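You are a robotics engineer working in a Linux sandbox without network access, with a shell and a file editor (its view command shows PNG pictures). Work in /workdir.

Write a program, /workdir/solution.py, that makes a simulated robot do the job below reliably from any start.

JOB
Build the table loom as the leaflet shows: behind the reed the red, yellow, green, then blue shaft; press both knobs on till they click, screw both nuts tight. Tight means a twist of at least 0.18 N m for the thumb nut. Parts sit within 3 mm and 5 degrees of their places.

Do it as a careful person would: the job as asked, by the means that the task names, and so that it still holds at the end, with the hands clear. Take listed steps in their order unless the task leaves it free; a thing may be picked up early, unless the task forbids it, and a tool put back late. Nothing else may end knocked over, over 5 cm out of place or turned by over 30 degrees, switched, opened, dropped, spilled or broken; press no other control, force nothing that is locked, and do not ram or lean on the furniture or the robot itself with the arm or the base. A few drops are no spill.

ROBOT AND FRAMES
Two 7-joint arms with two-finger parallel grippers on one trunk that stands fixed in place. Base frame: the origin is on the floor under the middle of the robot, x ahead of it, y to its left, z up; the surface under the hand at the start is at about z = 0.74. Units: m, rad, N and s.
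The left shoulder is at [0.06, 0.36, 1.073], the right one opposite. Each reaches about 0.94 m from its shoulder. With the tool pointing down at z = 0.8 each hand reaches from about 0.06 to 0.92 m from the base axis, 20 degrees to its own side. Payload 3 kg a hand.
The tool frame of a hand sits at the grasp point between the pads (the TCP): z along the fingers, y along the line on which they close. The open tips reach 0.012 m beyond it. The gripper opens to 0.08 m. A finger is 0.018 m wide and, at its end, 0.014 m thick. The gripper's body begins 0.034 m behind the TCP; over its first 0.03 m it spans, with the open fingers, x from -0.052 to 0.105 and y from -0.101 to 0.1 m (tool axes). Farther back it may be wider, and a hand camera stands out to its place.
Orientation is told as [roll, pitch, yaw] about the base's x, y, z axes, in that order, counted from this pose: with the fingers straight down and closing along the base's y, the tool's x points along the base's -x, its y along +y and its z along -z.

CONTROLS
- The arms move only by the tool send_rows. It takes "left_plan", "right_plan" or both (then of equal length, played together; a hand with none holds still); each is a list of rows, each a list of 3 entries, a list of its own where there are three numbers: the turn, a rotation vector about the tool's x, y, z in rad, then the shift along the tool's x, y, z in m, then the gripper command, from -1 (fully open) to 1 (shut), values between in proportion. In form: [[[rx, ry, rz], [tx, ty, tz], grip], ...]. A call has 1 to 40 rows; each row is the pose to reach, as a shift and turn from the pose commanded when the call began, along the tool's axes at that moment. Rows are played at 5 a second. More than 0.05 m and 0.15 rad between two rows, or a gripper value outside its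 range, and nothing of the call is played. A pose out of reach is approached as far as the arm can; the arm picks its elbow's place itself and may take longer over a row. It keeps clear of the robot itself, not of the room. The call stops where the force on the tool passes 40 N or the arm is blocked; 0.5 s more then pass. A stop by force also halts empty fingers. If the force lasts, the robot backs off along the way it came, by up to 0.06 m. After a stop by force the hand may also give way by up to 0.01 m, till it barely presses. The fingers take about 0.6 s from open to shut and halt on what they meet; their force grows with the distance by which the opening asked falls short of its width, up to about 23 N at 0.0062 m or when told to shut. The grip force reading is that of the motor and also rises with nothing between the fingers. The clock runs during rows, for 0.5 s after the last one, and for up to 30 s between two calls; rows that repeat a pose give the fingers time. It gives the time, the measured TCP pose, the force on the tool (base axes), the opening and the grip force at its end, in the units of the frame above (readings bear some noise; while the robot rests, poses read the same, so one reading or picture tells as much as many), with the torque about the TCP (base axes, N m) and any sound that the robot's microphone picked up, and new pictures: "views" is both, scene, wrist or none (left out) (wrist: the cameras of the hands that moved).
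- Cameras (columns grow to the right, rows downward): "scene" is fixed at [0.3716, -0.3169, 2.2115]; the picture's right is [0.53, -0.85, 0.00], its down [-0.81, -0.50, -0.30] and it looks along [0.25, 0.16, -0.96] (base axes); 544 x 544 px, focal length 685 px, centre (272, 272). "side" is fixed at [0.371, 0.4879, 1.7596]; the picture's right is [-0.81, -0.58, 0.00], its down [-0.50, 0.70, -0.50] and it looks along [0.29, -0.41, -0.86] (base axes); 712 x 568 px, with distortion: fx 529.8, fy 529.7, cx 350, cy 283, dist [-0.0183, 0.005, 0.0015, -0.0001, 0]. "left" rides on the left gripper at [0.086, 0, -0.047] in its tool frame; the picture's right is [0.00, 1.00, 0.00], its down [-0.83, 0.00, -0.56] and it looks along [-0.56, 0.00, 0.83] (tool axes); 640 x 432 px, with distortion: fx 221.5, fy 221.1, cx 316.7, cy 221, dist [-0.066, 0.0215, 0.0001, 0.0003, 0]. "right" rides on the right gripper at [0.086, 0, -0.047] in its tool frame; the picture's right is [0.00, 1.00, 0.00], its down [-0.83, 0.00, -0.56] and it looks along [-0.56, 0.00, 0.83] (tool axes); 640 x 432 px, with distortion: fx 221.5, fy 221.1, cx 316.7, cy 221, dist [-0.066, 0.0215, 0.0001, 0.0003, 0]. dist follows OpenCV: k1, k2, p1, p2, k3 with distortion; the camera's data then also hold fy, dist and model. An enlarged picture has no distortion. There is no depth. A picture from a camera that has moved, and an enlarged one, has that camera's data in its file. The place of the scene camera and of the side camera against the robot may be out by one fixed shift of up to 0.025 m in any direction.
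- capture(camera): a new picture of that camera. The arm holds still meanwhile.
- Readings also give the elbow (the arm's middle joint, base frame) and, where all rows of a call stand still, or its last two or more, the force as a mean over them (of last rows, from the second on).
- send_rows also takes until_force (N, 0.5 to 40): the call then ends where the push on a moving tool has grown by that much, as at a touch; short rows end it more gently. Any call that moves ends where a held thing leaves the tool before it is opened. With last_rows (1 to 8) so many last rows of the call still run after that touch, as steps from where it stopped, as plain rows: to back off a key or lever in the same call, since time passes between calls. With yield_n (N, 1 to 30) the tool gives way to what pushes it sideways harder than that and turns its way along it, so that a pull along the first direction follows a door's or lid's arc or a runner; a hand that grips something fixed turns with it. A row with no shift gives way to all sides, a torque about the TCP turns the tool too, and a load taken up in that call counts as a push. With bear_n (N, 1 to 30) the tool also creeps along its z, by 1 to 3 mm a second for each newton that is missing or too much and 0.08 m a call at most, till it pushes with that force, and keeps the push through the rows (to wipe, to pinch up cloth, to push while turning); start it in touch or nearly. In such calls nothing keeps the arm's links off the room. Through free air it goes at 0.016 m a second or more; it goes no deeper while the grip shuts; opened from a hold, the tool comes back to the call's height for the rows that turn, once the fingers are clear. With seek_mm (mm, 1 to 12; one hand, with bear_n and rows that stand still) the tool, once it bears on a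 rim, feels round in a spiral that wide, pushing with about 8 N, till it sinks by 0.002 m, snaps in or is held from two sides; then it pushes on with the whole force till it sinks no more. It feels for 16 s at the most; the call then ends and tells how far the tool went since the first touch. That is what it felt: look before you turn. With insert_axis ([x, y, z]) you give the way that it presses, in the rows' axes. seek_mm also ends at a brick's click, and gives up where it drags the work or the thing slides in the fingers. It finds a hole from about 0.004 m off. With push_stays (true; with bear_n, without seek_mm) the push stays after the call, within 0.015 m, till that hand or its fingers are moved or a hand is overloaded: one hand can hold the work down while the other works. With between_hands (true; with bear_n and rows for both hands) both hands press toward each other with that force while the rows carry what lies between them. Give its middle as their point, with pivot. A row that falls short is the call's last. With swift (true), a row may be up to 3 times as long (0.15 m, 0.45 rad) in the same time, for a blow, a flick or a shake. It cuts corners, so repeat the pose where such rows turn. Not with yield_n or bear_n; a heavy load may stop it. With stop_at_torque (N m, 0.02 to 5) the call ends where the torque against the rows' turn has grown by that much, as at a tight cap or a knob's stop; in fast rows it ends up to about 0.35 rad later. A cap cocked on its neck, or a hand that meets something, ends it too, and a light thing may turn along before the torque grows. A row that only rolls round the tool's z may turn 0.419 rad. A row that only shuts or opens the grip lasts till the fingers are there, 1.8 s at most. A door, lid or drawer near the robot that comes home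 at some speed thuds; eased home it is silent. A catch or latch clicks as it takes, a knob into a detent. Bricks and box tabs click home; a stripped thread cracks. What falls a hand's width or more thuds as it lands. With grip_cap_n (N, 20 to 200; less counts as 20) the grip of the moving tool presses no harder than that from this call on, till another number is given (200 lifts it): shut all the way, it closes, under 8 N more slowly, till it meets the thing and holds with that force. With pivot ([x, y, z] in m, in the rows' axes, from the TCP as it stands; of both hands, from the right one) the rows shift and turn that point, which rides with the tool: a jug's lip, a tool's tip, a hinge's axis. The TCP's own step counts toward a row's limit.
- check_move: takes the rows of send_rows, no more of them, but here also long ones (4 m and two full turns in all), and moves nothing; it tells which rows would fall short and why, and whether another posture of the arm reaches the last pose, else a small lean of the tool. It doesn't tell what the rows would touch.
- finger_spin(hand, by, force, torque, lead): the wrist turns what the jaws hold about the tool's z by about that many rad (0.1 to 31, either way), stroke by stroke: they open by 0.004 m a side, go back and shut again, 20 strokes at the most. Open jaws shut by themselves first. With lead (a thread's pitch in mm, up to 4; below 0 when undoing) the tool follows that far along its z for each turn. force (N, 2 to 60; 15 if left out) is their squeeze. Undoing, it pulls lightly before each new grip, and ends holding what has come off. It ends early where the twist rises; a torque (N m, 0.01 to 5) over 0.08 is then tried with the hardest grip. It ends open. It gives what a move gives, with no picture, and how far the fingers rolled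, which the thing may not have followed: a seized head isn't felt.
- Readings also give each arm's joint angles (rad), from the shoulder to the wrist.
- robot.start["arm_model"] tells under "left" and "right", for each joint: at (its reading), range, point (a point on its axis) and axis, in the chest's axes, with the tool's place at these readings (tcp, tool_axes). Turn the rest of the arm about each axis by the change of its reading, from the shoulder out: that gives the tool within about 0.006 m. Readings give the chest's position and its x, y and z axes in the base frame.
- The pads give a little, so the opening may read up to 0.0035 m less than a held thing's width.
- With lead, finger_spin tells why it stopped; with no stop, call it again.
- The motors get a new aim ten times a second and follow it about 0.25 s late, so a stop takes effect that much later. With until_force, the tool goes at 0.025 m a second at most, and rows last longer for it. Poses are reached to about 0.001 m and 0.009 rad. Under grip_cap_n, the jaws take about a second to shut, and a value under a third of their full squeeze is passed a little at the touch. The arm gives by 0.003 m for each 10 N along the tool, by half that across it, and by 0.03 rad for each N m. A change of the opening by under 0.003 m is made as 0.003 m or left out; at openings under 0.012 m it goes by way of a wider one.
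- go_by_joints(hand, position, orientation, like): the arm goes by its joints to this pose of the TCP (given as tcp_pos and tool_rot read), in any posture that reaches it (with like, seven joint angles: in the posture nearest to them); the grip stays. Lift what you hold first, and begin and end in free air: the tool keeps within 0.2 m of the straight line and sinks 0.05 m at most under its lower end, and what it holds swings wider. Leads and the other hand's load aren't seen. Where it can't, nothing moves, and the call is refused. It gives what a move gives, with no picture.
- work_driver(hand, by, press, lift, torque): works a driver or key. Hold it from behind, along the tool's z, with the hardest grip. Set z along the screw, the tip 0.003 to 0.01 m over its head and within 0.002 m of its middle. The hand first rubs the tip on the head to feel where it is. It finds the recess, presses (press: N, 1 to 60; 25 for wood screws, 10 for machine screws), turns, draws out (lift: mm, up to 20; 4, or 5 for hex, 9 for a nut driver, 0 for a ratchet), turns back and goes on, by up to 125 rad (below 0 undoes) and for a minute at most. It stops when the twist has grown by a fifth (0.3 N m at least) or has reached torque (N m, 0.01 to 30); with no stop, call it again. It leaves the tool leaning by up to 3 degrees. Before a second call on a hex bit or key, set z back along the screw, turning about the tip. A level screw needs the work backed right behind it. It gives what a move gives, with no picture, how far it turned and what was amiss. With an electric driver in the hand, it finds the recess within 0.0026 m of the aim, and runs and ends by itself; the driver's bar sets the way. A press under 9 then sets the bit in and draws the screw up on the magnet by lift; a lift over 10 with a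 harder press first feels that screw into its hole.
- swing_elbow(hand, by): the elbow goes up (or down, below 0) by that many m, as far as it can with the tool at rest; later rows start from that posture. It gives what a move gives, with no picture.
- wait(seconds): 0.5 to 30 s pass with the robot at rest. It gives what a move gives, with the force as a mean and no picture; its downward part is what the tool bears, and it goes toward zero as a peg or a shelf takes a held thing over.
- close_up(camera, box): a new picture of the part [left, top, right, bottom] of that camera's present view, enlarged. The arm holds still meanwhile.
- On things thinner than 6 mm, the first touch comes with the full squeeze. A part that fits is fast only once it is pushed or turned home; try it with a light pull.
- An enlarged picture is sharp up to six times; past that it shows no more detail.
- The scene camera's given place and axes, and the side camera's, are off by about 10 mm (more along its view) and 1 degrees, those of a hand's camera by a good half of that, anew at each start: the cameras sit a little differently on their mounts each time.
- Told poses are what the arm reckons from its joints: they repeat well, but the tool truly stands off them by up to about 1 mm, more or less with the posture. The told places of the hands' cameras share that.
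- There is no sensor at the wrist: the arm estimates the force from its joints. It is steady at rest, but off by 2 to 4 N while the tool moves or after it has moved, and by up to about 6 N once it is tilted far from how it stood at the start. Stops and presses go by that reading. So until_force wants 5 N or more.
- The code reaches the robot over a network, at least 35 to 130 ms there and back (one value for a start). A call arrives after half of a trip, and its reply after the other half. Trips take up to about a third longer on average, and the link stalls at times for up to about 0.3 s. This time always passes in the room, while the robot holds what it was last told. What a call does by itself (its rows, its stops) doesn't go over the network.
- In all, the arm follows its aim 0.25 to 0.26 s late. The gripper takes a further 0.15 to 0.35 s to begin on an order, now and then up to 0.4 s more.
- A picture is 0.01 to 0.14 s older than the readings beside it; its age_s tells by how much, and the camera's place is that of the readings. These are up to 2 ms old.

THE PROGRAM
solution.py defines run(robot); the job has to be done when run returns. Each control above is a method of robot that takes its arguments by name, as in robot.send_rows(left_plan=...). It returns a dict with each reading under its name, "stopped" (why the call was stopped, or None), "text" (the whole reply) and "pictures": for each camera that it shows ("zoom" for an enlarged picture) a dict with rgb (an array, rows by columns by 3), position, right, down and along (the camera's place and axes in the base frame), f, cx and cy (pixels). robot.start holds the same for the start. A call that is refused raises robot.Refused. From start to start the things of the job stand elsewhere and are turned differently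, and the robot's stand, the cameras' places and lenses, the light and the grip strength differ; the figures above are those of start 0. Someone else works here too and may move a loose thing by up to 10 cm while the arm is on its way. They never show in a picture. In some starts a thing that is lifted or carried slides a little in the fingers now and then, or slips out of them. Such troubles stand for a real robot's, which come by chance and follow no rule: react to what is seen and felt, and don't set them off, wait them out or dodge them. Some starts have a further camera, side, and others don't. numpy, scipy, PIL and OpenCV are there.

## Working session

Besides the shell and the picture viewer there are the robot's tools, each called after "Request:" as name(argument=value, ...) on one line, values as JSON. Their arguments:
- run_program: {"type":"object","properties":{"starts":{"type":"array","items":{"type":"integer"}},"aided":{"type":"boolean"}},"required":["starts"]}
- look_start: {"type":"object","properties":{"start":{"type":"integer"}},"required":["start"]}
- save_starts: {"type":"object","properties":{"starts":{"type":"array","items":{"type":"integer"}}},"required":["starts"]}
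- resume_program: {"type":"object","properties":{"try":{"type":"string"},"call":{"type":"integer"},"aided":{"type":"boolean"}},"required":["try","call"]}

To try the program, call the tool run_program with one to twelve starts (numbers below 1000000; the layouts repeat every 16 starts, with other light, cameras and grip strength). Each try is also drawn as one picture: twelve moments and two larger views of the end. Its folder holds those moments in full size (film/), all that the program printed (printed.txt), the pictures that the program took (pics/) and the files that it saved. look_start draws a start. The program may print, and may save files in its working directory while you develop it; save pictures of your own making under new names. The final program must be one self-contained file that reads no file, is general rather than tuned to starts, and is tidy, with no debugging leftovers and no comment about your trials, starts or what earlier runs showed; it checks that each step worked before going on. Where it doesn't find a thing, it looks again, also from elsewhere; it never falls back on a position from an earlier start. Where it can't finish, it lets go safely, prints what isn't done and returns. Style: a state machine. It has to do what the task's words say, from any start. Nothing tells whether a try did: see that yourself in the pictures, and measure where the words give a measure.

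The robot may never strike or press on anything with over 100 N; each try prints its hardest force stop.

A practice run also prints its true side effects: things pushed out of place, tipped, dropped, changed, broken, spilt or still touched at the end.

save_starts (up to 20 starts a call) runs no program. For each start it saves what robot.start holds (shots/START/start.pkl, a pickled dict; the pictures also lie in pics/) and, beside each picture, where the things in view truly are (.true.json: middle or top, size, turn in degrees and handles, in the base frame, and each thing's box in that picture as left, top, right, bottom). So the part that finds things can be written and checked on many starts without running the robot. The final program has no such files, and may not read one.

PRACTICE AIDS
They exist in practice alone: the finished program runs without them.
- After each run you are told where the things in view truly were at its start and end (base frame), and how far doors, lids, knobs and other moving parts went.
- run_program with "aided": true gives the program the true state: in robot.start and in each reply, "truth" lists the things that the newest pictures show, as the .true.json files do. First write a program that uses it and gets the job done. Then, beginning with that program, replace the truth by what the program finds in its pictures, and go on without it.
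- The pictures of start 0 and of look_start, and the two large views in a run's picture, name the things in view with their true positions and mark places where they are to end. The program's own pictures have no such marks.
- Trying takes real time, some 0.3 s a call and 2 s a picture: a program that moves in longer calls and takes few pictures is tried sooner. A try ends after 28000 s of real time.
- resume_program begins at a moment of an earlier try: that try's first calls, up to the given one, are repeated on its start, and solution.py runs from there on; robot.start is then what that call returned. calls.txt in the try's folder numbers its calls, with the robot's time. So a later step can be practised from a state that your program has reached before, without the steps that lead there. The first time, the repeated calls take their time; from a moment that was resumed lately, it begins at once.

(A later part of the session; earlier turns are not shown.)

```bash
cd /workdir; cat src/10_geom.py src/20_shape.py src/25_parts.py
```

```text
import copy
import itertools

import cv2
import numpy as np
from scipy.spatial.transform import Rotation

MM = 0.001
DEG = np.pi / 180
UP = np.array([0.0, 0.0, 1.0])
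HANDS = ("left", "right")


# ---------------------------------------------------------------- rigid motions

def shift(x=0.0, y=0.0, z=0.0):
    pose = np.eye(4)
    pose[:3, 3] = x, y, z
    return pose


def turn(x=0.0, y=0.0, z=0.0):
    pose = np.eye(4)
    pose[:3, :3] = cv2.Rodrigues(np.array([x, y, z], float))[0]
    return pose


def twist(six):
    """The pose that shifts by the first three numbers and turns by the last three."""
    pose = turn(*six[3:])
    pose[:3, 3] = six[:3]
    return pose


def untwist(pose):
    return np.r_[pose[:3, 3], Rotation.from_matrix(pose[:3, :3]).as_rotvec()]


def inverse(pose):
    back = np.eye(4)
    back[:3, :3] = pose[:3, :3].T
    back[:3, 3] = -pose[:3, :3].T @ pose[:3, 3]
    return back


def apply(pose, points):
    return points @ pose[:3, :3].T + pose[:3, 3]


def upright(x, y, z, yaw):
    return shift(x, y, z) @ turn(z=yaw)


def yaw_of(pose):
    return np.arctan2(pose[1, 0], pose[0, 0])


def wrap(angle, period=2 * np.pi):
    return (angle + period / 2) % period - period / 2


def unit(vectors):
    return vectors / (np.linalg.norm(vectors, axis=-1, keepdims=True) + 1e-12)


def apart(a, b):
    """Distance and angle between two poses."""
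    six = untwist(inverse(a) @ b)
    return np.linalg.norm(six[:3]), np.linalg.norm(six[3:])


def around(point, half):
    """The corners of a cube about a point."""
    return np.array(list(itertools.product((-half, half), repeat=3))) + point


def blend(a, b, share):
    pose = a @ turn(*untwist(inverse(a) @ b)[3:] * share)
    pose[:3, 3] = a[:3, 3] + (b[:3, 3] - a[:3, 3]) * share
    return pose


# ---------------------------------------------------------------- solids

def block(x, y, z):
    """A box from three spans in mm; a single number is a width about zero."""
    spans = [(-s / 2, s / 2) if np.isscalar(s) else sorted(s) for s in (x, y, z)]
    return np.array(spans, float).T * MM


def rod(axis, span, diameter, at=(0, 0, 0)):
    """A cylinder along a local axis, in mm."""
    return axis, np.array(sorted(span)) * MM, diameter / 2 * MM, np.array(at, float) * MM


def along_edge(a, b):
    length = np.linalg.norm(b - a) / MM
    count = max(3, int(3.2 * np.sqrt(length)))
    inset = min(0.25, 1.0 / length)
    share = np.linspace(inset, 1 - inset, count)[:, None]
    return a + share * (b - a), np.tile(unit(b - a), (count, 1))


def round_rim(axis, level, radius, at):
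    angle = np.linspace(0, 2 * np.pi, int(12 * np.sqrt(radius / MM)), endpoint=False)[:, None]
    u, v, w = np.roll(np.eye(3), -axis - 1, axis=0)
    out = np.cos(angle) * u + np.sin(angle) * v
    return at + level * w + radius * out, np.cross(w, out)


class Shape:
    """Blocks less cuts, plus rods. Holes and printed patches add only edges; a plain solid shows only its contour."""

    def __init__(self, blocks=(), cuts=(), rods=(), holes=(), patches=(), plain=False):
        self.rods, self.plain = list(rods), plain
        edges = []
        self.boxes = np.zeros((0, 2, 3))
        if len(blocks):
            self._carve(blocks, cuts, edges)
        for axis, span, radius, at in list(rods) + list(holes):
            edges += [round_rim(axis, level, radius, at) for level in span]
        for low, high in patches:
            corners = [np.where(pick, high, low) for pick in ((0, 0, 0), (1, 0, 0), (1, 1, 0), (0, 1, 0))]
            edges += [along_edge(corners[k - 1], corners[k]) for k in range(4)]
        self.points = np.vstack([e[0] for e in edges])
        self.tangents = np.vstack([e[1] for e in edges])
        filled = list(self.boxes)
        for axis, span, radius, at in self.rods:
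            filled.append(np.array([at - radius, at + radius]))
            filled[-1][:, axis] = span
        self.filled = np.array(filled)
        self.bounds = np.array([self.filled[:, 0].min(0), self.filled[:, 1].max(0)])
        self.corners = np.array(list(itertools.product(*self.bounds.T)))

    def _carve(self, blocks, cuts, edges):
        ticks = [np.unique(np.round([b[:, k] for b in list(blocks) + list(cuts)], 7)) for k in range(3)]
        middles = np.stack(np.meshgrid(*[(t[1:] + t[:-1]) / 2 for t in ticks], indexing="ij"), -1)

        def inside(boxes):
            found = np.zeros(middles.shape[:3], bool)
            for low, high in boxes:
                found |= np.all((middles > low) & (middles < high), -1)
            return found

        solid = inside(blocks) & ~inside(cuts)
        padded = np.pad(solid, 1).astype(int)
        for axis in range(3):
            order = np.roll([0, 1, 2], -axis)
            cells = padded.transpose(order)
            crease = (cells[:, 1:, 1:] + cells[:, :-1, 1:] + cells[:, 1:, :-1] + cells[:, :-1, :-1]) % 2
            for j, k in np.argwhere(crease.any(0)):
                for run in np.flatnonzero(np.diff(crease[:, j, k])).reshape(-1, 2):
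                    ends = np.zeros((2, 3))
                    ends[:, order] = [[ticks[order[0]][i], ticks[order[1]][j], ticks[order[2]][k]] for i in run]
                    edges.append(along_edge(*ends))
        boxes, rest = [], solid.copy()
        while rest.any():
            low = np.argwhere(rest)[0]
            high = low + 1
            for axis in range(3):
                while high[axis] < solid.shape[axis]:
                    wider = high + np.eye(3, dtype=int)[axis]
                    if not solid[tuple(map(slice, low, wider))].all():
                        break
                    high = wider
            rest[tuple(map(slice, low, high))] = False
            boxes.append([[ticks[k][end[k]] for k in range(3)] for end in (low, high)])
        self.boxes = np.array(boxes)

    def outline(self, eye):
        """Points and tangents of all edges, with the flanks of the rods as seen from eye."""
        points, tangents = [self.points], [self.tangents]
        for axis, span, radius, at in self.rods:
            w = np.eye(3)[axis]
            to_eye = (eye - at) * (1 - w)
            near = min(radius / (np.linalg.norm(to_eye) + 1e-9), 1.0)
            for side in (-1, 1):
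                out = near * unit(to_eye) + side * np.sqrt(1 - near ** 2) * np.cross(w, unit(to_eye))
                flank = along_edge(*(at + radius * out + level * w for level in span))
                points.append(flank[0])
                tangents.append(flank[1])
        points, tangents = np.vstack(points), np.vstack(tangents)
        if self.plain:
            aside = 0.0004 * unit(np.cross(tangents, points - eye))
            inner = np.all([self.hides(eye, 3 * (points + side * aside) - 2 * eye) for side in (-1, 1)], 0)
            return points[~inner], tangents[~inner]
        return points, tangents

    def hides(self, eye, points, swell=-0.00015):
        """Which points lie behind or in this solid, seen from eye; all in its own frame."""
        ray = points - eye
        ray = np.where(np.abs(ray) < 1e-9, 1e-9, ray)
        low = (self.boxes[:, None, 0] - swell - eye) / ray
        high = (self.boxes[:, None, 1] + swell - eye) / ray
        enter, leave = np.minimum(low, high).max(-1), np.maximum(low, high).min(-1)
        hidden = ((enter < leave) & (enter < 1) & (leave > 0)).any(0)
        for axis, span, radius, at in self.rods:
            across = 1 - np.eye(3)[axis]
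            a, b = (ray ** 2) @ across, ray @ ((eye - at) * across)
            square = b ** 2 - a * ((eye - at) ** 2 @ across - (radius + swell) ** 2)
            root = np.sqrt(np.maximum(square, 0))
            ends = (span[:, None] + [[-swell], [swell]] - eye[axis]) / ray[:, axis]
            enter = np.maximum((-b - root) / a, ends.min(0))
            leave = np.minimum((-b + root) / a, ends.max(0))
            hidden |= (square > 0) & (enter < leave) & (enter < 1) & (leave > 0)
        return hidden


class Group:
    """Several shapes, each at a place in a common frame, that are fitted to a picture as one."""

    def __init__(self, members):
        self.members = members
        self.corners = np.vstack([apply(place, shape.corners) for shape, place in members])

    def outline(self, eye):
        edges = [(place, *shape.outline(apply(inverse(place), eye))) for shape, place in self.members]
        return (np.vstack([apply(place, points) for place, points, _ in edges]),
                np.vstack([tangents @ place[:3, :3].T for place, _, tangents in edges]))

    def hides(self, eye, points):
        backs = [(shape, inverse(place)) for shape, place in self.members]
        return np.any([shape.hides(apply(back, eye), apply(back, points)) for shape, back in backs], 0)


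class Room:
    """The boxes of a number of placed solids, for asking how near something comes to them."""

    def __init__(self, solids):
        self.middles = np.vstack([apply(pose, shape.filled.mean(1)) for shape, pose in solids])
        self.axes = np.vstack([np.tile(pose[:3, :3].T, (len(shape.filled), 1, 1)) for shape, pose in solids])
        self.halves = np.vstack([(shape.filled[:, 1] - shape.filled[:, 0]) / 2 for shape, _ in solids])

    def gap(self, boxes, pose, most=0.04):
        """The least distance of boxes at pose from the solids, as far as a parting plane shows it."""
        middles, halves, own = apply(pose, boxes.mean(1)), (boxes[:, 1] - boxes[:, 0]) / 2, pose[:3, :3].T
        between = self.middles[:, None] - middles
        rough = np.abs(between @ own.T) - halves - np.einsum("mj,mjk->mk", self.halves, np.abs(self.axes @ own.T))[:, None]
        solid, box = np.nonzero(rough.max(2) < most)
        if not len(solid):
            return most
        axes = self.axes[solid]
        crossed = unit(np.cross(axes[:, :, None], own).reshape(-1, 9, 3))
        normals = np.concatenate([axes, crossed], 1)
        gaps = (np.abs(np.einsum("nad,nd->na", normals, between[solid, box]))
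                - np.einsum("naj,nj->na", np.abs(normals @ axes.transpose(0, 2, 1)), self.halves[solid])
                - np.einsum("naj,nj->na", np.abs(normals @ own.T), halves[box]))
        gaps[np.abs(normals).sum(2) < 0.5] = -1
        return min(most, np.maximum(gaps.max(1), rough[solid, box].max(1)).min())


# ---------------------------------------------------------------- the parts of the loom
# Each part has its origin under its middle, its length along x and its thickness along y.
# The base has x to the weaver's right and y to the back.

def pair(make):
    return [make(-1), make(1)]


def about(middle, width):
    return middle - width / 2, middle + width / 2


SHAPES = {
    "base": Shape(
        [block(270, 324, (0, 26))],
        pair(lambda s: block(about(113 * s, 16.8), 300.8, (10, 26)))
        + pair(lambda s: block(about(87 * s, 22.8), about(14, 106.8), (10, 26)))
        + [block(170.8, about(-58, 8.8), (10, 26))],
        patches=[block(90.4, about(-143, 26.4), (26, 26))]),
    "side": Shape(
        [block(300, 16, (0, 100))],
        pair(lambda s: block(about(92 * s, 11.2), 16, (64, 100)))
        + pair(lambda s: block(about(132 * s, 17), 16, (90, 100)))),
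    "beam": Shape([block(268, 16, (0, 26))], pair(lambda s: block(about(113 * s, 17), 16, (0, 6)))),
    "post": Shape(
        [block(106, 22, (0, 166))],
        [block(about(x, 7), (3.5, 11), (52, 166)) for x in (-36, -12, 12, 36)],
        [rod(2, (166, 194), 6, (0, -4, 0))]),
    "top": Shape([block(212, 44, (0, 16))], holes=pair(lambda s: rod(2, (0, 16), 7, (91 * s, 0, 0)))),
    "cap": Shape([block(190, 22, (0, 24))], [block(170.8, 8.8, (0, 10))]),
    "shaft": Shape([block(166, 6, (0, 105))], [block(141, 6, (11, 90))]),
    "reed": Shape([block(170, 8, (0, 135))], [block(146, 8, (62, 121))]),
    "roller": Shape(rods=[rod(0, (-123, 141.5), 10), rod(0, (-103, 103), 26), rod(0, (-70, 70), 31)]),
    "knob": Shape(rods=[rod(2, (0, 8), 21.5), rod(2, (8.3, 20.9), 33), rod(2, (20, 22.8), 28.6)], plain=True),
    "nut": Shape(rods=[rod(2, (0, 6), 14.2), rod(2, (5.8, 15.2), 25.2)], holes=[rod(2, (0, 15.8), 6.8)]),
}
# The fixed stand under a part as it is delivered, and the coloured piece of a part.
RACK = Shape([block(186, 50, (-5, 15))], [block(171, 9, (0, 15))])
CRADLE = Shape(pair(lambda s: block(about(112.5 * s, 12), 74, (-21, 7)))
               + pair(lambda s: block(213, about(37 * s, 16), (-21, -15))))
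STANDS = {"shaft": RACK, "reed": RACK, "roller": CRADLE}
STUB = Shape(rods=[rod(2, (-2, 18.5), 10)])
MARKS = {"shaft": Shape([block(166, 6, (90, 105))], plain=True),
         "roller": Shape(rods=[rod(0, (-70, 70), 31)], plain=True)}
```

```bash
cd /workdir; cat src/40_arm.py src/50_bench.py
```

```text
# ---------------------------------------------------------------- the arms

FINGERS_DOWN = np.diag([-1.0, 1.0, -1.0, 1.0])
FULL_OPEN = 0.08
SHUT = 0.0
WRIST_BACK, WRIST_ASIDE, WRIST_REACH = 0.207, 0.088, 0.715
UPPER_ARM, FOREARM = 0.327, 0.393
FINGER = [(18, 13.5, (-6, 12)), (19, 17, (-11, -6)), (20, 21, (-18, -11)), (22, 26, (-34, -18))]
HAND_BODY = [
    block(40, 202, (-107, -34)), block((-52, 0), 36, (-85, -45)), block((72, 112), 30, (-86, -49)),
    block((0, 90), 20, (-110, -70)), block(96, 96, (-170, -107)), block(130, 130, (-270, -150))]


class Setback(Exception):
    """A step did not work out; the state machine may try it again."""


def finger_boxes(opening):
    gap = opening / 2 / MM
    return [block(wide, (s * gap, s * (gap + thick)), span) for s in (-1, 1) for wide, thick, span in FINGER]


def hand_boxes(opening):
    return np.array(finger_boxes(opening) + HAND_BODY)


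def tool_at(point, yaw=0.0, tilt=0.0):
    """Fingers down, turned by yaw; a positive tilt leans them towards the camera's side."""
    return upright(*point, yaw) @ FINGERS_DOWN @ turn(y=tilt)


class Arm:
    """One arm with its gripper and camera."""

    def __init__(self, robot, name):
        self.robot, self.name = robot, name
        self.sign = 1 if name == "left" else -1
        start = robot.start
        self.shoulder = np.array(start["chest position"]) + start["arm_model"][name]["point"][1]
        self.told = ""
        self.read(start)
        self.aim = self.pose
        self.opening = FULL_OPEN
        picture = start["pictures"][name]
        self.frame = np.array(picture["rgb"].shape[1::-1], float)
        self.optics = picture["f"], np.array([picture["cx"], picture["cy"]]), picture.get("dist", (0, 0))
        self.lens = inverse(self.pose) @ View(picture).told
        self.mount, self.white = np.eye(4), np.zeros(3)
        self.home = tool_at((0.36, 0.5 * self.sign, 1.1))
        self.load, self.held, self.other = None, None, None
        self.shunned = []

    def read(self, reply):
        name = self.name
        self.pose = shift(*reply[name + "_tcp_pos"])
        self.pose[:3, :3] = Rotation.from_euler("xyz", reply[name + "_tool_rot"]).as_matrix()
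        self.pose = self.pose @ FINGERS_DOWN
        self.force = np.array(reply[name + "_ft_force"])
        self.torque = np.array(reply[name + "_wrist_torque"])
        self.width = reply[name + "_gripper_width"]
        self.told += reply["text"]
        return reply

    @property
    def point(self):
        return self.pose[:3, 3]

    def slack(self, pose):
        """How far a tool pose lies inside the arm's reach."""
        span = pose[:3, 3] - WRIST_BACK * pose[:3, 2] - self.shoulder
        along = span @ pose[:3, 2]
        return WRIST_REACH - np.hypot(np.sqrt(span @ span - along ** 2) - WRIST_ASIDE, along)

    def limb(self, pose):
        """Boxes round the wrist and the forearm, with the elbow up, and the pose of their frame."""
        x, y, _ = apply(inverse(pose), self.shoulder)
        frame = pose @ turn(z=np.arctan2(y, x))
        wrist = np.array([WRIST_ASIDE, 0, -WRIST_BACK])
        span = self.shoulder - apply(frame, wrist)
        length, ahead = np.linalg.norm(span), unit(span)
        along = min(FOREARM, (length ** 2 + FOREARM ** 2 - UPPER_ARM ** 2) / (2 * length))
        to_elbow = along * ahead + np.sqrt(FOREARM ** 2 - along ** 2) * unit(UP - ahead * ahead[2])
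        middles = wrist + np.outer([0, 0.25, 0.5], to_elbow @ frame[:3, :3])
        return middles[:, None] + block(100, 150, 100), frame

    def drawn_in(self, pose):
        """The pose itself or, if that is out of reach, the first one in reach on the way to the shoulder."""
        inward = unit((self.shoulder - pose[:3, 3]) * (1 - UP))
        for _ in range(8):
            pose = shift(*inward * max(0.0, -self.slack(pose))) @ pose
        return pose

    def winding(self, pose):
        """How far the last joint stands from the middle of its range, and the yaw unwound to suit."""
        span = pose[:3, 3] - WRIST_BACK * pose[:3, 2] - self.shoulder
        middle = np.arctan2(span[1], span[0]) - self.sign * 45 * DEG
        wound = wrap(np.arctan2(-pose[0, 1], pose[1, 1]) - middle)
        return wound, middle + wound

    def between(self, a, b, step=0.04, swing=0.13):
        """Poses on the straight way from a to b, which yaw the way round that the wrist allows."""
        yaws = [self.winding(pose)[1] for pose in (a, b)]
        if apart(a, b)[1] < 30 * DEG:
            yaws[1] = yaws[0] + wrap(yaws[1] - yaws[0])
        leans = [turn(z=-yaw) @ pose for yaw, pose in zip(yaws, (a, b))]
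        angle = np.hypot(yaws[1] - yaws[0], apart(*leans)[1])
        count = max(1, int(np.ceil(max(apart(a, b)[0] / step, angle / swing))))
        poses = []
        for share in np.arange(1, count + 1) / count:
            pose = turn(z=yaws[0] + share * (yaws[1] - yaws[0])) @ blend(*leans, share)
            pose[:3, 3] = a[:3, 3] + share * (b[:3, 3] - a[:3, 3])
            poses.append(pose)
        return poses

    def through(self, start, goals, **pace):
        return [pose for a, b in zip([start] + list(goals), goals) for pose in self.between(a, b, **pace)]

    def plan(self, poses):
        steps = [untwist(inverse(self.aim) @ pose) for pose in poses]
        grip = float(np.clip(1 - 2 * self.opening / FULL_OPEN, -1, 1))
        return {self.name + "_plan": [[s[3:].tolist(), s[:3].tolist(), grip] for s in steps]}

    def play(self, poses, **options):
        """Sends poses as rows, counted from the last aim. Returns why the arm stopped, or None."""
        while poses:
            count = 1
            while count < min(40, len(poses)) and apart(self.aim, poses[count])[1] < 2.7:
                count += 1
            reply = self.read(self.robot.send_rows(**self.plan(poses[:count]), **options))
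            self.other.read(reply)
            self.aim, poses = self.pose if reply["stopped"] else poses[count - 1], poses[count:]
            if self.load and self.width < 0.5 * GRASPS[self.load.kind.form].width:
                raise Setback(f"the {self.load.name} has slipped out of the fingers")
            if reply["stopped"]:
                return reply["stopped"]
        return None

    def go(self, *goals, step=0.04, **options):
        """Moves through free air, taking out the error that the last move left."""
        self.aim = self.pose
        poses = self.through(self.pose, goals, step=step)
        stopped = self.play(poses + poses[-1:], **options)
        if not stopped and 0.002 < apart(self.pose, goals[-1])[0] < 0.03:
            self.aim = self.pose
            stopped = self.play([goals[-1]] * 2, **options)
        return stopped

    def centre(self, point, goal):
        """Shifts the tool until a point that rides with it lies on the z axis of goal, as nearly as the arm steps."""
        for _ in range(4):
            off = apply(inverse(goal) @ self.pose, point)[:2]
            if np.abs(off).max() < 0.0005:
                return
            self.play([shift(*goal[:3, :2] @ (-off * (np.abs(off) > 0.0003))) @ self.aim])

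    def close_in(self, goal, force=10):
        """Goes the last way to a pose slowly. Returns why it stopped short, or None."""
        return self.play(self.between(self.aim, goal, step=0.005) + [goal], until_force=force)

    def jaws(self, opening, **options):
        self.opening = opening
        self.play([self.aim] * 2, **options)

    def spin(self, angle, pitch, torque):
        """Turns what lies between the fingers. Returns how far they rolled and whether the twist stopped them."""
        reply = self.read(self.robot.finger_spin(hand=self.name, by=angle, lead=pitch / MM, torque=torque))
        self.aim, self.opening = self.pose, self.width
        return reply["fingers rolled"], "twist" in (reply["stopped"] or "")

    def unwind(self):
        """Goes home by the joints, into the posture that the arm had at the start."""
        angles = Rotation.from_matrix((self.home @ FINGERS_DOWN)[:3, :3]).as_euler("xyz")
        self.read(self.robot.go_by_joints(hand=self.name, position=self.home[:3, 3].tolist(), orientation=angles.tolist(),
                                          like=self.robot.start[self.name + "_joint angles"]))
        self.aim = self.pose

    def look(self, points, most=5.0):
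        """An enlarged picture that holds the points as far as the camera sees them."""
        focal, centre, bend = self.optics
        seen = apply(inverse(self.pose @ self.lens @ self.mount), np.asarray(points))
        rays = np.clip(seen[:, :2] / np.maximum(seen[:, 2:], 0.01), -1.6, 1.6)
        square = np.sum(rays ** 2, 1, keepdims=True)
        pixels = rays * (1 + bend[0] * square + bend[1] * square ** 2) * focal + centre
        low, high = np.clip([pixels.min(0) - 8, pixels.max(0) + 8], 0, self.frame)
        half = self.frame / 2 * np.clip(np.max((high - low) / self.frame), 1 / most, 1)
        middle = np.clip((low + high) / 2, half, self.frame - half)
        reply = self.robot.close_up(camera=self.name, box=np.r_[middle - half, middle + half].tolist())
        view = View(reply["pictures"]["zoom"], self.mount)
        view.white = self.white
        view.own = [(Shape(finger_boxes(self.width) + HAND_BODY[:1]), self.pose)]
        if self.load:
            view.load = [(self.load.shape, self.pose @ self.held)]
        return view


# ---------------------------------------------------------------- the loom and the bench

FRAME = ("side", "beam", "post", "top")


class Seat:
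    """A place in the loom, in mm in the base's frame, for a kind of part.

    depth is the way from the first possible touch to the place; hosts name the seats that carry it.
    """

    def __init__(self, name, kind, at, depth, hosts=(), yaw=0, pitch=0, drop=0):
        self.name, self.kind, self.hosts = name, kind, hosts
        self.pose = upright(*np.array(at) * MM, yaw * DEG) @ turn(y=pitch * DEG)
        self.depth, self.drop = depth * MM, drop * MM
        self.part = None


def leaflet():
    """The steps of the leaflet in their order; the seats within one step may be filled in any order."""
    ends = (("left", -1), ("right", 1))
    sides, posts = ("left side", "right side"), ("left post", "right post")
    rollers = (("cloth", -92), ("warp", 92))
    return [
        [Seat(end + " side", "side", (113 * s, 0, 10), 16, yaw=90) for end, s in ends],
        [Seat(use + " roller", use + " roller", (0, y, 79), 36, sides) for use, y in rollers],
        [Seat(use + " knob", "knob", (123, y, 79), 19, (use + " roller",), pitch=90) for use, y in rollers],
        [Seat(end + " beam", "beam", (0, y, 94), 10, sides) for end, y in (("front", -132), ("back", 132))],
        [Seat(end + " post", "post", (87 * s, 14, 10), 16, yaw=90 * s) for end, s in ends],
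        *[[Seat(paint + " shaft", paint + " shaft", (0, 24 * k - 22, 62), 114, posts)] for k, paint in enumerate(SHAFT_ORDER)],
        [Seat("castle top", "castle top", (0, 14, 176), 28, posts)],
        [Seat(end + " nut", "nut", (91 * s, 14, 192), 12, (end + " post",), drop=6) for end, s in ends],
        [Seat("reed", "reed", (0, -58, 10), 16, drop=10.5)],
        [Seat("reed cap", "reed cap", (0, -58, 135), 10, ("reed",))],
    ]


class Part:
    """One part of the loom, loose or in its seat."""

    def __init__(self, name, pose):
        self.name, self.kind, self.pose = name, KINDS[name], pose
        self.shape = self.kind.shape
        self.seat, self.place = None, None


class Bench:
    """What is known of the table and of the things on it."""

    def __init__(self, bounds, base):
        self.bounds = bounds
        (front, right), (_, left) = bounds / MM
        self.table = Shape([block((front, 2000), (right, left), (TABLE_Z / MM - 100, TABLE_Z / MM))]), np.eye(4)
        self.base = Part("base", base)
        self.base.place = np.eye(4)
        self.parts, self.stands = [self.base], []
        self.free = np.zeros([len(np.arange(low, high, GRAIN)) for low, high in bounds.T], bool)

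    def named(self, name):
        return [part for part in self.parts if part.name == name]

    def hosts(self, seat):
        return [part for part in self.parts if part.seat and part.seat.name in seat.hosts]

    def actual(self, seat, place):
        """Where a place in the base's frame is to be found, as the hosts of its seat stand."""
        moved = [inverse(self.base.pose) @ host.pose @ inverse(host.place) for host in self.hosts(seat)]
        if len(moved) == 2:
            mouth = apply(place, seat.depth * UP)
            touch = np.array([(host.place[0, 3], *mouth[1:]) for host in self.hosts(seat)])
            off = np.array([apply(change, point) for change, point in zip(moved, touch)]) - touch
            yaw = (off[1, 1] - off[0, 1]) / (touch[1, 0] - touch[0, 0])
            moved = [shift(*mouth + off.mean(0)) @ turn(z=yaw) @ shift(*-mouth)]
        return self.base.pose @ (moved or [np.eye(4)])[0] @ place

    def frame(self):
        """The base with the fitted parts that have next to no play in it."""
        return [self.base] + [part for part in self.parts if part.seat and part.kind.form in FRAME]

    def whole(self):
        return Group([(part.shape, part.place) for part in self.frame()])

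    def unfitted(self):
        return self.solids(self.base, *(part for part in self.parts if part.seat))

    def loose(self, name):
        return [part for part in self.named(name) if not part.seat]

    def lacking(self):
        return [name for name, kind in KINDS.items() if len(self.named(name)) < kind.count]

    def solids(self, *but):
        return [(part.shape, part.pose) for part in self.parts if part not in but] + self.stands

    def room(self, *but):
        return Room(self.solids(*but) + [self.table])

    def add(self, name, pose):
        part = Part(name, pose)
        self.parts.append(part)
        stand = STANDS.get(part.kind.form)
        if stand and all(apart(pose, known)[0] > 0.02 for _, known in self.stands):
            self.stands.append((stand, pose))
        return part

    def workplace(self):
        """Where the base is to stand: square at the table's front, beside the stands."""
        yaw = np.sign(yaw_of(self.base.pose)) * np.pi / 2
        beside = max(apply(pose, shape.corners)[:, 1].max() for shape, pose in self.stands)
        return upright(self.bounds[0, 0] + 0.095, beside + 0.19, TABLE_Z, yaw)

    def move_base(self, pose):
        """The base is found at pose, and with it all that is fitted."""
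        change = pose @ inverse(self.base.pose)
        for part in self.parts:
            if part.seat or part is self.base:
                part.pose = change @ part.pose

    def cells(self, solids, margin=0.0):
        """The cells of the table's map that lie under solids, or under the hull of each group of them."""
        covered = np.zeros(self.free.shape, np.uint8)
        for group in solids:
            hull = cv2.convexHull(np.vstack([footprint(shape, pose, self.bounds[0]) for shape, pose in group]))
            cv2.fillConvexPoly(covered, hull, 1)
            cv2.polylines(covered, [hull], True, 1, 1 + 2 * int(margin / GRAIN))
        return covered > 0
```

```bash
cd /workdir; cat src/60_plan.py
```

```text
# ---------------------------------------------------------------- choosing hand and grip

class Grasp:
    """How a form of part may be held: across its width, at a height and an offset along it (mm), with a tilt."""

    def __init__(self, width, heights, offsets=(0,), tilts=(0,), leans=(0,), spins=2, rolls=(0,), places=(shift(),)):
        self.width = width * MM
        self.leans = np.array(leans) * DEG
        self.spins = [turn(z=2 * np.pi * k / spins) @ turn(x=roll * DEG) for k in range(spins) for roll in rolls]
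        self.grips = []
        for (rank, height), offset, tilt in itertools.product(enumerate(heights), offsets, tilts):
            cost = 0.3 * rank + (offset / 30) ** 2 + (tilt / 25) ** 2
            for place, yaw in itertools.product(places, (0, np.pi)[:1 + (spins == 1)]):
                self.grips.append((cost, place @ tool_at((offset * MM, 0, height * MM), yaw, tilt * DEG)))


def both_ways(*values):
    return (0,) + tuple(sign * value for value in values for sign in (1, -1))


GRASPS = {
    "base": Grasp(36.6, (25.5, 28), both_ways(18, 32), both_ways(10, 20, 30), spins=1,
                  places=pair(lambda s: upright(0.1167 * s, 0.014, 0, 90 * DEG))),
    "side": Grasp(16, (88, 94), both_ways(15), both_ways(10, 20, 30, 38)),
    "post": Grasp(22, (157, 164), both_ways(14, 28, 40), both_ways(10, 20, 30, 40, 48), both_ways(8), spins=1),
    "beam": Grasp(16, (16, 19), both_ways(20, 40), both_ways(10, 20, 30)),
    "top": Grasp(44, (14.5, 17), both_ways(20, 40), both_ways(10, 20, 30)),
    "cap": Grasp(22, (27, 28.5), both_ways(20, 40), both_ways(10, 20, 30)),
    "shaft": Grasp(6, (101, 104), (-12,), both_ways(10), both_ways(4, 8, 12, 16)),
    "reed": Grasp(8, (139,), both_ways(15, 30), both_ways(10), both_ways(6, 12, 16, 20, 24)),
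    "roller": Grasp(31, (1, 4, 7), both_ways(15), both_ways(10, 20), spins=1, rolls=both_ways(10, 12, 14, 16)),
    "knob": Grasp(33, (17, 19), (0,), (0, 15, 30, 40, 45, 50), spins=24),
    "nut": Grasp(25, (14.5, 16.5), (0,), both_ways(15, 30), spins=12),
}
FINGER_ROOM = (0.009, 0.006, 0.0035)
BACK_OFF = 0.07
MOST_WINDING = 148 * DEG


def raised(pose, height):
    return shift(z=height) @ pose


def backed(tool, way):
    return tool @ shift(z=-way)


def strain(arm, room, tools, opening):
    """What it costs to have the hand at all of these poses; infinite where it cannot be there."""
    slack = min(arm.slack(tool) for tool in tools)
    wound = abs(arm.winding(tools[0])[0])
    slant = np.arccos(min(1, -tools[0][2, 2]))
    if slack < 0 or wound > MOST_WINDING or slant > 56 * DEG:
        return np.inf
    cost = 2 * np.exp(-slack / 0.015) + (wound / MOST_WINDING) ** 6 + slant ** 2
    for pose in arm.shunned:
        distance, angle = apart(pose, tools[0])
        cost += 6 * np.exp(-(distance / 0.15) ** 2 - (angle / 0.3) ** 2)
    hand = hand_boxes(opening)
    for wanted, placed in ((0.002, [(hand, tool) for tool in tools]), (0.004, [(np.array(HAND_BODY), tools[0])]),
                           (0.01, [arm.limb(tools[0])])):
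        gap = 5 * wanted
        for boxes, pose in placed:
            gap = room.gap(boxes, pose, gap)
            if gap < 0:
                return np.inf
        cost += 3 * np.exp(-gap / wanted)
    return cost


class Move:
    """One hand takes a part by a grip and brings it to a goal: a seat or a free spot."""

    def __init__(self, cost, arm, part, grip, taking, putting, place, seat=None):
        self.cost, self.arm, self.part, self.grip, self.seat = cost, arm, part, grip, seat
        self.spin, self.lean, self.opening = taking
        self.goal, self.place, self.origin = putting, place, None
        self.attempts = 0

    def tool(self):
        return taking_tool(self.part.pose, self.grip, self.spin, self.lean)


def taking_tool(pose, grip, spin, lean):
    """The tool's pose on a standing part. With a lean the fingers pinch it at a slant, and deeper, as it will sag."""
    return pose @ spin @ shift(*grip[:3, 3] - 0.035 * lean ** 2 * UP) @ turn(x=lean) @ shift(*-grip[:3, 3]) @ grip


def best_taking(arm, bench, part, pose, grip):
    """The cheapest way to take a part that stands at pose: its cost, and spin, lean and opening."""
    grasp, best = GRASPS[part.kind.form], (np.inf, None)
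    others = bench.solids(part) + [bench.table]
    for spin in grasp.spins:
        room = None
        for lean in grasp.leans:
            tool = taking_tool(pose, grip, spin, lean)
            tools = [tool, backed(tool, 0.02), backed(tool, 0.045), raised(tool, 0.02)]
            if min(arm.slack(t) for t in tools) < 0 or (lean / 0.15) ** 2 > best[0]:
                continue
            room = room or Room(others + [(part.shape, pose @ spin)])
            for spare in FINGER_ROOM:
                opening = grasp.width + 2 * spare + 0.024 * abs(np.sin(lean))
                cost = strain(arm, room, tools, opening) + (lean / 0.15) ** 2
                if cost < best[0]:
                    best = cost, (spin, lean, opening)
    return best


def best_putting(arm, bench, part, goal, grip, seat=None):
    """The cheapest way to put a held part at goal: its cost, and the goal as the part is to be turned."""
    grasp, best = GRASPS[part.kind.form], (np.inf, None)
    if seat and part.name == "nut" and grip[2, 2] > -0.999:
        return best
    if seat and part.name == "knob" and goal[1, 2] * arm.sign < 0:
        return best
    room, (drop, depth) = bench.room(part), (seat.drop, seat.depth) if seat else (0, 0.01)
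    for spin in grasp.spins:
        tools = [goal @ spin @ shift(z=way) @ grip for way in (drop, (drop + depth) / 2, depth + 0.01)]
        cost = strain(arm, room, tools + [backed(tools[0], 0.03)], grasp.width + 2 * FINGER_ROOM[-1])
        if cost < best[0]:
            best = cost, goal @ spin
    return best


def ways_to_put(arms, bench, part, goal, seat=None):
    """All pairs of hand and grip with which a part can be put at goal."""
    options = []
    for arm, (cost, grip) in itertools.product(arms, GRASPS[part.kind.form].grips):
        extra, putting = best_putting(arm, bench, part, goal, grip, seat)
        if putting is not None:
            options.append((cost + extra, arm, grip, putting))
    return sorted(options, key=lambda option: option[0])


def best_move(bench, part, pose, options, seat=None):
    """The cheapest of the options by which the part can also be taken from pose, or None."""
    best = None
    for cost, arm, grip, putting in options:
        if best and cost >= best.cost:
            break
        extra, taking = best_taking(arm, bench, part, pose, grip)
        if taking and (not best or cost + extra < best.cost):
            best = Move(cost + extra, arm, part, grip, taking, putting, inverse(bench.base.pose) @ putting, seat)
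    return best


def vantages(arm, room, mouth):
    """Poses of the tool on one level: over the mouth of a seat, then where the camera sees past the load."""
    part, spots = arm.load, [(0, 0)]
    if not part.kind.round:
        eye = (inverse(arm.held) @ arm.lens)[:3, 3]
        along = np.sign(eye[0]) * (min(part.shape.bounds[1, 0], 0.115) + 0.02 - abs(eye[0]))
        half, top = part.shape.bounds[1, 1:]
        aside = np.clip(half * (eye[2] + 0.035) / (eye[2] - top) + 0.015, 0.045, 0.075)
        spots += [(along, side * aside) for side in (-1, 1)]
    hand = hand_boxes(arm.width)
    for level in np.arange(0.035, 0.2, 0.015):
        tools = [arm.drawn_in(mouth @ shift(*spot, level) @ inverse(arm.held)) for spot in spots]
        way = arm.through(tools[0], tools[1:] + tools[:1], step=0.015)
        if all(min(room.gap(hand, tool), room.gap(part.shape.filled, tool @ arm.held)) > 0.012 for tool in way):
            break
    return tools


def backing_tool(arm, bench, roller):
    """Where shut fingers stand against the short end of a roller's axle."""
    end = upright(*apply(roller.pose, np.array([-0.123, 0, 0])), yaw_of(bench.base.pose))
    tools = [end @ turn(x=lean) @ turn(y=-5 * DEG) @ tool_at((-0.009, 0, 0.003), yaw)
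             for yaw in (0, np.pi) for lean in np.array(both_ways(10, 20, 30)) * DEG]
    room = bench.room()
    return min(tools, key=lambda tool: strain(arm, room, [shift(*-0.005 * end[:3, 0]) @ tool], SHUT))


def spots_to_park(bench, part, keep_clear=()):
    """Upright poses on the free table, with room around them, nearest to the part first."""
    grain, margin = 0.03, 0.022
    blocked = ~bench.free | bench.cells([[solid] for solid in bench.solids(part)], margin)
    blocked |= bench.cells(keep_clear, margin)
    blocked[:5], blocked[:, :10], blocked[:, -10:] = True, True, True
    front, right = bench.bounds[0] + (0.012 + part.shape.bounds[1, 1], 0.0)
    yaws = [0] if part.kind.round else np.arange(0, np.pi * (1 + part.kind.flips), np.pi / 4)
    poses = [upright(x, y, TABLE_Z, yaw) for x in np.arange(front, 0.9, grain)
             for y in np.arange(right, bench.bounds[1, 1], grain) for yaw in yaws]
    for pose in sorted(poses, key=lambda pose: apart(pose, part.pose)[0]):
        corners = apply(pose, part.shape.corners)[:, :2]
        if np.all((corners > bench.bounds[0]) & (corners < bench.bounds[1])):
            if not (bench.cells([[(part.shape, pose)]]) & blocked).any():
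                yield pose


def parking_move(arms, bench, part, onward=None, keep_clear=()):
    """A move to a free spot; with onward, to one from which one of these ways to a seat can follow."""
    best, found = None, 0
    for spot in spots_to_park(bench, part, keep_clear):
        second = best_move(bench, part, spot, onward) if onward else None
        if onward and not second:
            continue
        first = best_move(bench, part, part.pose, ways_to_put(arms, bench, part, spot))
        if first:
            first.cost += (second.cost if second else 0) + 4 * apart(spot, part.pose)[0]
            best, found = min(first, best or first, key=lambda move: move.cost), found + 1
            if found == 12:
                break
    return best


def setting_up(arms, bench):
    """The next move towards having the base where the hands reach all of the loom; None once it is there."""
    base, goal = bench.base, bench.workplace()
    distance, angle = apart(base.pose, goal)
    if any(part.seat for part in bench.parts) or (distance < 0.015 and angle < 3 * DEG):
        return None
    way = [[(base.shape, base.pose), (base.shape, goal)]]
    swept = bench.cells(way, 0.008)
    for part in bench.parts:
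        if part is not base and (bench.cells([[(part.shape, part.pose)]]) & swept).any():
            move = parking_move(arms, bench, part, keep_clear=way)
            break
    else:
        move = best_move(bench, base, base.pose, ways_to_put(arms, bench, base, goal))
    if not move:
        raise Setback("the base cannot be drawn within reach")
    return move


def next_move(arms, bench, seats):
    """A move for one of the seats: for the hardest one that a part can go to directly, else to a spot on the way."""
    direct, relays = [], []
    for seat in seats:
        parts = bench.loose(seat.kind)
        if not parts:
            continue
        options = ways_to_put(arms, bench, parts[0], bench.base.pose @ seat.pose, seat)
        moves = list(filter(None, (best_move(bench, part, part.pose, options, seat) for part in parts)))
        direct += sorted(moves, key=lambda move: move.cost)[:1]
        relays += [(part, options) for part in parts if options]
    if direct:
        return max(direct, key=lambda move: move.cost)
    for part, options in relays:
        move = parking_move(arms, bench, part, options)
        if move:
            return move
    raise Setback(f"no hand can bring the {seats[0].name} to its place")
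```

```bash
cd /workdir; cat src/70_hands.py
```

```text
# ---------------------------------------------------------------- moving about and looking

CARRY_ROOM = 0.03
SURE = 0.45


def patch(y, half, xs=(0.45, 1.05)):
    """The corners of a strip across the table."""
    return [(x, y + side * half, TABLE_Z) for x in xs for side in (-1, 1)]


class Hands:
    """Both arms at the bench: their ways through free air and what their cameras find."""

    def __init__(self, robot):
        self.robot = robot
        self.arms = [Arm(robot, name) for name in HANDS]
        self.arms[0].other, self.arms[1].other = self.arms[::-1]
        self.bench, self.lost = None, None

    def route(self, arm, goal):
        """The lowest way up, across and down that keeps hand and load clear of the known things."""
        if not self.bench:
            return [goal]
        room, hand = self.bench.room(arm.load), hand_boxes(arm.width)

        def gap(tool):
            gaps = [room.gap(hand, tool), room.gap(*arm.limb(tool))]
            if arm.load:
                gaps.append(room.gap(arm.load.shape.filled, tool @ arm.held))
            return min(gaps)

        start, best = arm.pose, (-np.inf, None)
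        ends = gap(start), gap(goal)
        for level in min(start[2, 3], goal[2, 3]) + np.arange(0, 0.42, 0.03):
            tops = [arm.drawn_in(raised(end, max(0, level - end[2, 3]))) for end in (start, goal)]
            legs = ((start, tops[0], ends[0]), (*tops, CARRY_ROOM), (tops[1], goal, ends[1]))
            lack = min(gap(tool) - min(needed, CARRY_ROOM) for a, b, needed in legs
                       for tool in arm.between(a, b, step=0.02))
            if lack > best[0] + 0.001:
                best = lack, tops + [goal]
            if lack > -0.002:
                break
        return best[1]

    def travel(self, arm, goal):
        """Takes a hand to a pose in free air, after sending the other one out of the way."""
        idle = arm.other
        if apart(idle.pose, idle.home)[0] > 0.05:
            self.cross(idle, idle.home)
        self.cross(arm, goal)

    def cross(self, arm, goal):
        if apart(arm.pose, goal)[0] < 0.03 and apart(arm.pose, goal)[1] < 0.1:
            stopped = arm.go(goal, step=0.015)
        else:
            stopped = arm.go(*self.route(arm, goal), step=0.035 if arm.load else 0.045)
        distance, angle = apart(arm.pose, goal)
        if stopped or distance > 0.01 or angle > 0.08:
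            arm.shunned.append(goal)
            raise Setback(f"the {arm.name} hand did not get to its place: {stopped or 'out of reach'}")

    def squeeze(self, arm, way):
        """Moves one hand by a short way and the other by as much against it. Returns the force between them."""
        goals = {arm: shift(*way) @ arm.aim, arm.other: shift(*-way) @ arm.other.aim}
        plans = [hand.plan([goal] * 2) for hand, goal in goals.items()]
        reply = self.robot.send_rows(**plans[0], **plans[1])
        for hand, goal in goals.items():
            hand.read(reply)
            hand.aim = hand.pose if reply["stopped"] else goal
        return (arm.other.force - arm.force) @ unit(way) / 2

    def look_from_above(self, y, half=0.2):
        """A view straight down on a strip of the table, by the nearer hand."""
        arm = self.arms[int(y < 0)]
        self.travel(arm, arm.drawn_in(tool_at((0.72, y, 1.16), np.pi, 28 * DEG)))
        return arm.look(patch(y, half))

    def look_from_front(self, y, half=0.22):
        arm = self.arms[int(y < 0)]
        self.travel(arm, arm.drawn_in(tool_at((0.6, y, 1.13))))
        return arm.look(patch(y, half))

    def look_over(self, part):
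        """Views of the loom and of one part in it, from above and from two sides."""
        base, (x, y, _) = self.bench.base, part.pose[:3, 3]
        arm, views = self.arms[int(y < base.pose[1, 3] + 0.05)], []
        for ahead, yaw in ((-0.02, 0), (0.02, np.pi)):
            self.travel(arm, arm.drawn_in(tool_at((x + ahead, y, 1.03), yaw * -arm.sign)))
            views += [arm.look(apply(base.pose @ shift(z=0.08), 1.1 * base.shape.corners))]
            views += [] if part is base else self.study(arm, part.shape, part.pose)
        return views

    def find_table(self, aside):
        """Looks over the table with both cameras. Returns its bounds and about where the base lies."""
        views = []
        for arm in self.arms:
            y = 0.25 * arm.sign + aside
            self.cross(arm, tool_at((0.6, y, 1.13)))
            wide = arm.look(patch(y, 0.7))
            arm.white = wide.white = table_white(wide)
            views += [wide, arm.look(patch(y, 0.22))]
        bounds = table_bounds(views)
        return bounds, rough_place(views, KINDS["base"], bounds)

    def calibrate(self, arm, base):
        """Learns how a camera sits on its hand by looking at the base from four sides. Returns the base's pose."""
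        shape, s, views = SHAPES["base"], arm.sign, []
        corners = apply(base @ shift(z=0.02), shape.corners * 1.08)
        for x, y, z, yaw, tilt in ((-0.14, -0.03, 1.0, 60, 0), (-0.1, 0, 1.0, 0, 0), (-0.1, 0.04, 1.0, -90, 0),
                                   (-0.09, 0.02, 1.02, -175, 22)):
            self.travel(arm, arm.drawn_in(tool_at((base[0, 3] + x, base[1, 3] + y * s, z), yaw * s * DEG, tilt * DEG)))
            views.append(arm.look(corners))
        for guess in (base, rough_place(views, KINDS["base"], base[:2, 3] + [[-0.12], [0.12]])):
            if guess is not None:
                fits = [calibrate(views, shape, guess @ turn(z=flip)) for flip in (0, np.pi)]
                mount, pose, merit = max(fits, key=lambda fit: fit[2])
                if merit > 0.72:
                    arm.mount = mount
                    return pose
        raise Setback(f"the {arm.name} camera does not make out the base")

    def sweep(self, bounds, aside=0.0):
        """Views of the whole table from above and from the front."""
        right, left = bounds[:, 1] + (0.26, -0.16)
        ys = np.linspace(left, right, 5) + aside
        views = []
        for strip in (ys[ys >= 0], ys[ys < 0][::-1]):
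            views += [self.look_from_above(y) for y in strip[::-1]]
            views += [self.look_from_front(y) for y in strip[::2]]
        return views

    def spot(self, views, name, bounds=None):
        """Enters in the bench those parts of a kind that it lacks and that the views show."""
        bench, kind = self.bench, KINDS[name]
        if len(bench.named(name)) < kind.count:
            for merit, pose in candidates(views, kind, bench.bounds if bounds is None else bounds, bench.solids()):
                fixed = [solid for solid in bench.solids() if solid[0] is not STANDS.get(kind.form)]
                clear = Room(fixed).gap(kind.shape.filled, pose) > -0.006
                if merit > SURE and clear and len(bench.named(name)) < kind.count:
                    bench.add(name, pose)
        return len(bench.named(name)) == kind.count

    def find_base(self, views):
        """Looks for the base, with what is fitted in it, about where it was. Tells whether it is found."""
        bench, base = self.bench, self.bench.base
        wide = base.pose[:2, 3] + np.array([[-1], [1]]) * (0.12 + base.kind.margin)
        room = np.ones(plan_view(views[0], views[0].tone, wide, 0)[1].shape, bool)
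        guesses = [base.pose] + [pose for view in views for _, pose in propose(view, base.kind, wide, room, 2)]
        fits = []
        for guess in guesses:
            guess = guess @ turn(z=np.pi * (guess[:3, 0] @ base.pose[:3, 0] < 0))
            fits.append(settle(views, bench.whole(), guess, standing(base.shape, 0.008), bench.unfitted()))
        pose, merit = max(fits, key=lambda fit: fit[1])
        note("found base", merit, inverse(base.pose) @ pose, views, [(base.shape, pose)])
        if merit > SURE:
            bench.move_base(pose)
        return merit > SURE

    def study(self, arm, shape, pose):
        """Views of a solid: the whole of it and, where it is long, each end enlarged."""
        views = [arm.look(apply(pose, shape.corners + 0.012 * np.sign(shape.corners - shape.bounds.mean(0))))]
        if shape.bounds[1, 0] > 0.05:
            for end in shape.bounds[:, 0]:
                near = np.c_[np.clip(shape.corners[:, 0], end - 0.06, end + 0.06), shape.corners[:, 1:]]
                views.append(arm.look(apply(pose, near)))
        return views

    def feel(self, arm, views):
        """Measures how the load sits between the fingers. Returns how well it is seen."""
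        part, best = arm.load, (None, -1)
        others, views = self.bench.solids(part), [copy.copy(view) for view in views]
        for view in views:
            view.load = []
        for play in (0.0005, 0.003, 0.009):
            spread = np.array([play, 0.0003, play, 0.002, 10 * play, 0.003 * (not part.kind.round)])
            fit = settle(views, part.shape, arm.pose @ arm.held, spread, others, inverse(arm.held)[:3, 3])
            best = fit if fit[1] > best[1] + 0.08 else best
            if best[1] > 0.85:
                break
        note("held", best[1], inverse(arm.pose @ arm.held) @ best[0] if best[1] else None)
        if best[1] > SURE:
            arm.held = inverse(arm.pose) @ best[0]
        part.pose = arm.pose @ arm.held
        return best[1]

    def gauge(self, views, seat):
        """Measures where the base and the hosts of a seat stand."""
        bench, base = self.bench, self.bench.base
        loads = [arm.load for arm in self.arms]
        spread = np.array([0.004, 0.004, 0.001, 0.003, 0.003, 0.02])
        pose, merit = settle(views, bench.whole(), base.pose, spread, bench.solids(*bench.frame(), *loads))
        note("base", merit, inverse(base.pose) @ pose)
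        if merit < SURE:
            self.lost = base
            raise Setback("the loom is not where it was")
        bench.move_base(pose)
        for host in bench.hosts(seat):
            spread = np.array([0.0025 if host.kind.form == "roller" else 0.0005, 0.0005, 0.0003, 0.012, 0.002, 0.004])
            pose, seen = settle(views, host.shape, base.pose @ host.place, spread, bench.solids(host, *loads))
            note("host", seen, inverse(base.pose @ host.place) @ pose)
            host.pose = pose if seen > SURE else host.pose

    def examine(self, views, part):
        """Measures a fitted part. Returns its pose, if it is seen, and whether that is in its place."""
        bench, best = self.bench, (None, SURE - 0.1)
        goal = bench.actual(part.seat, part.place)
        for play in (0.002, 0.008):
            spread = np.array([play, 0.001, play, 0.012, 0.02, 0.006])
            if part.kind.round:
                spread = np.array([0.001, 0.001, play, 0.003, 0.003, 0])
            fit = settle(views, part.shape, goal, spread, bench.solids(part))
            best = fit if fit[1] > best[1] + 0.1 else best
        pose = best[0]
        note("examine", part.seat.name, best[1], None if pose is None else inverse(goal) @ pose, views, [(part.shape, goal if pose is None else pose)])
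        if pose is None:
            return None, False
        middle = part.shape.bounds.mean(0)
        return pose, np.linalg.norm(apply(inverse(goal) @ pose, middle) - middle) < 0.003 and apart(goal, pose)[1] < 3 * DEG
```

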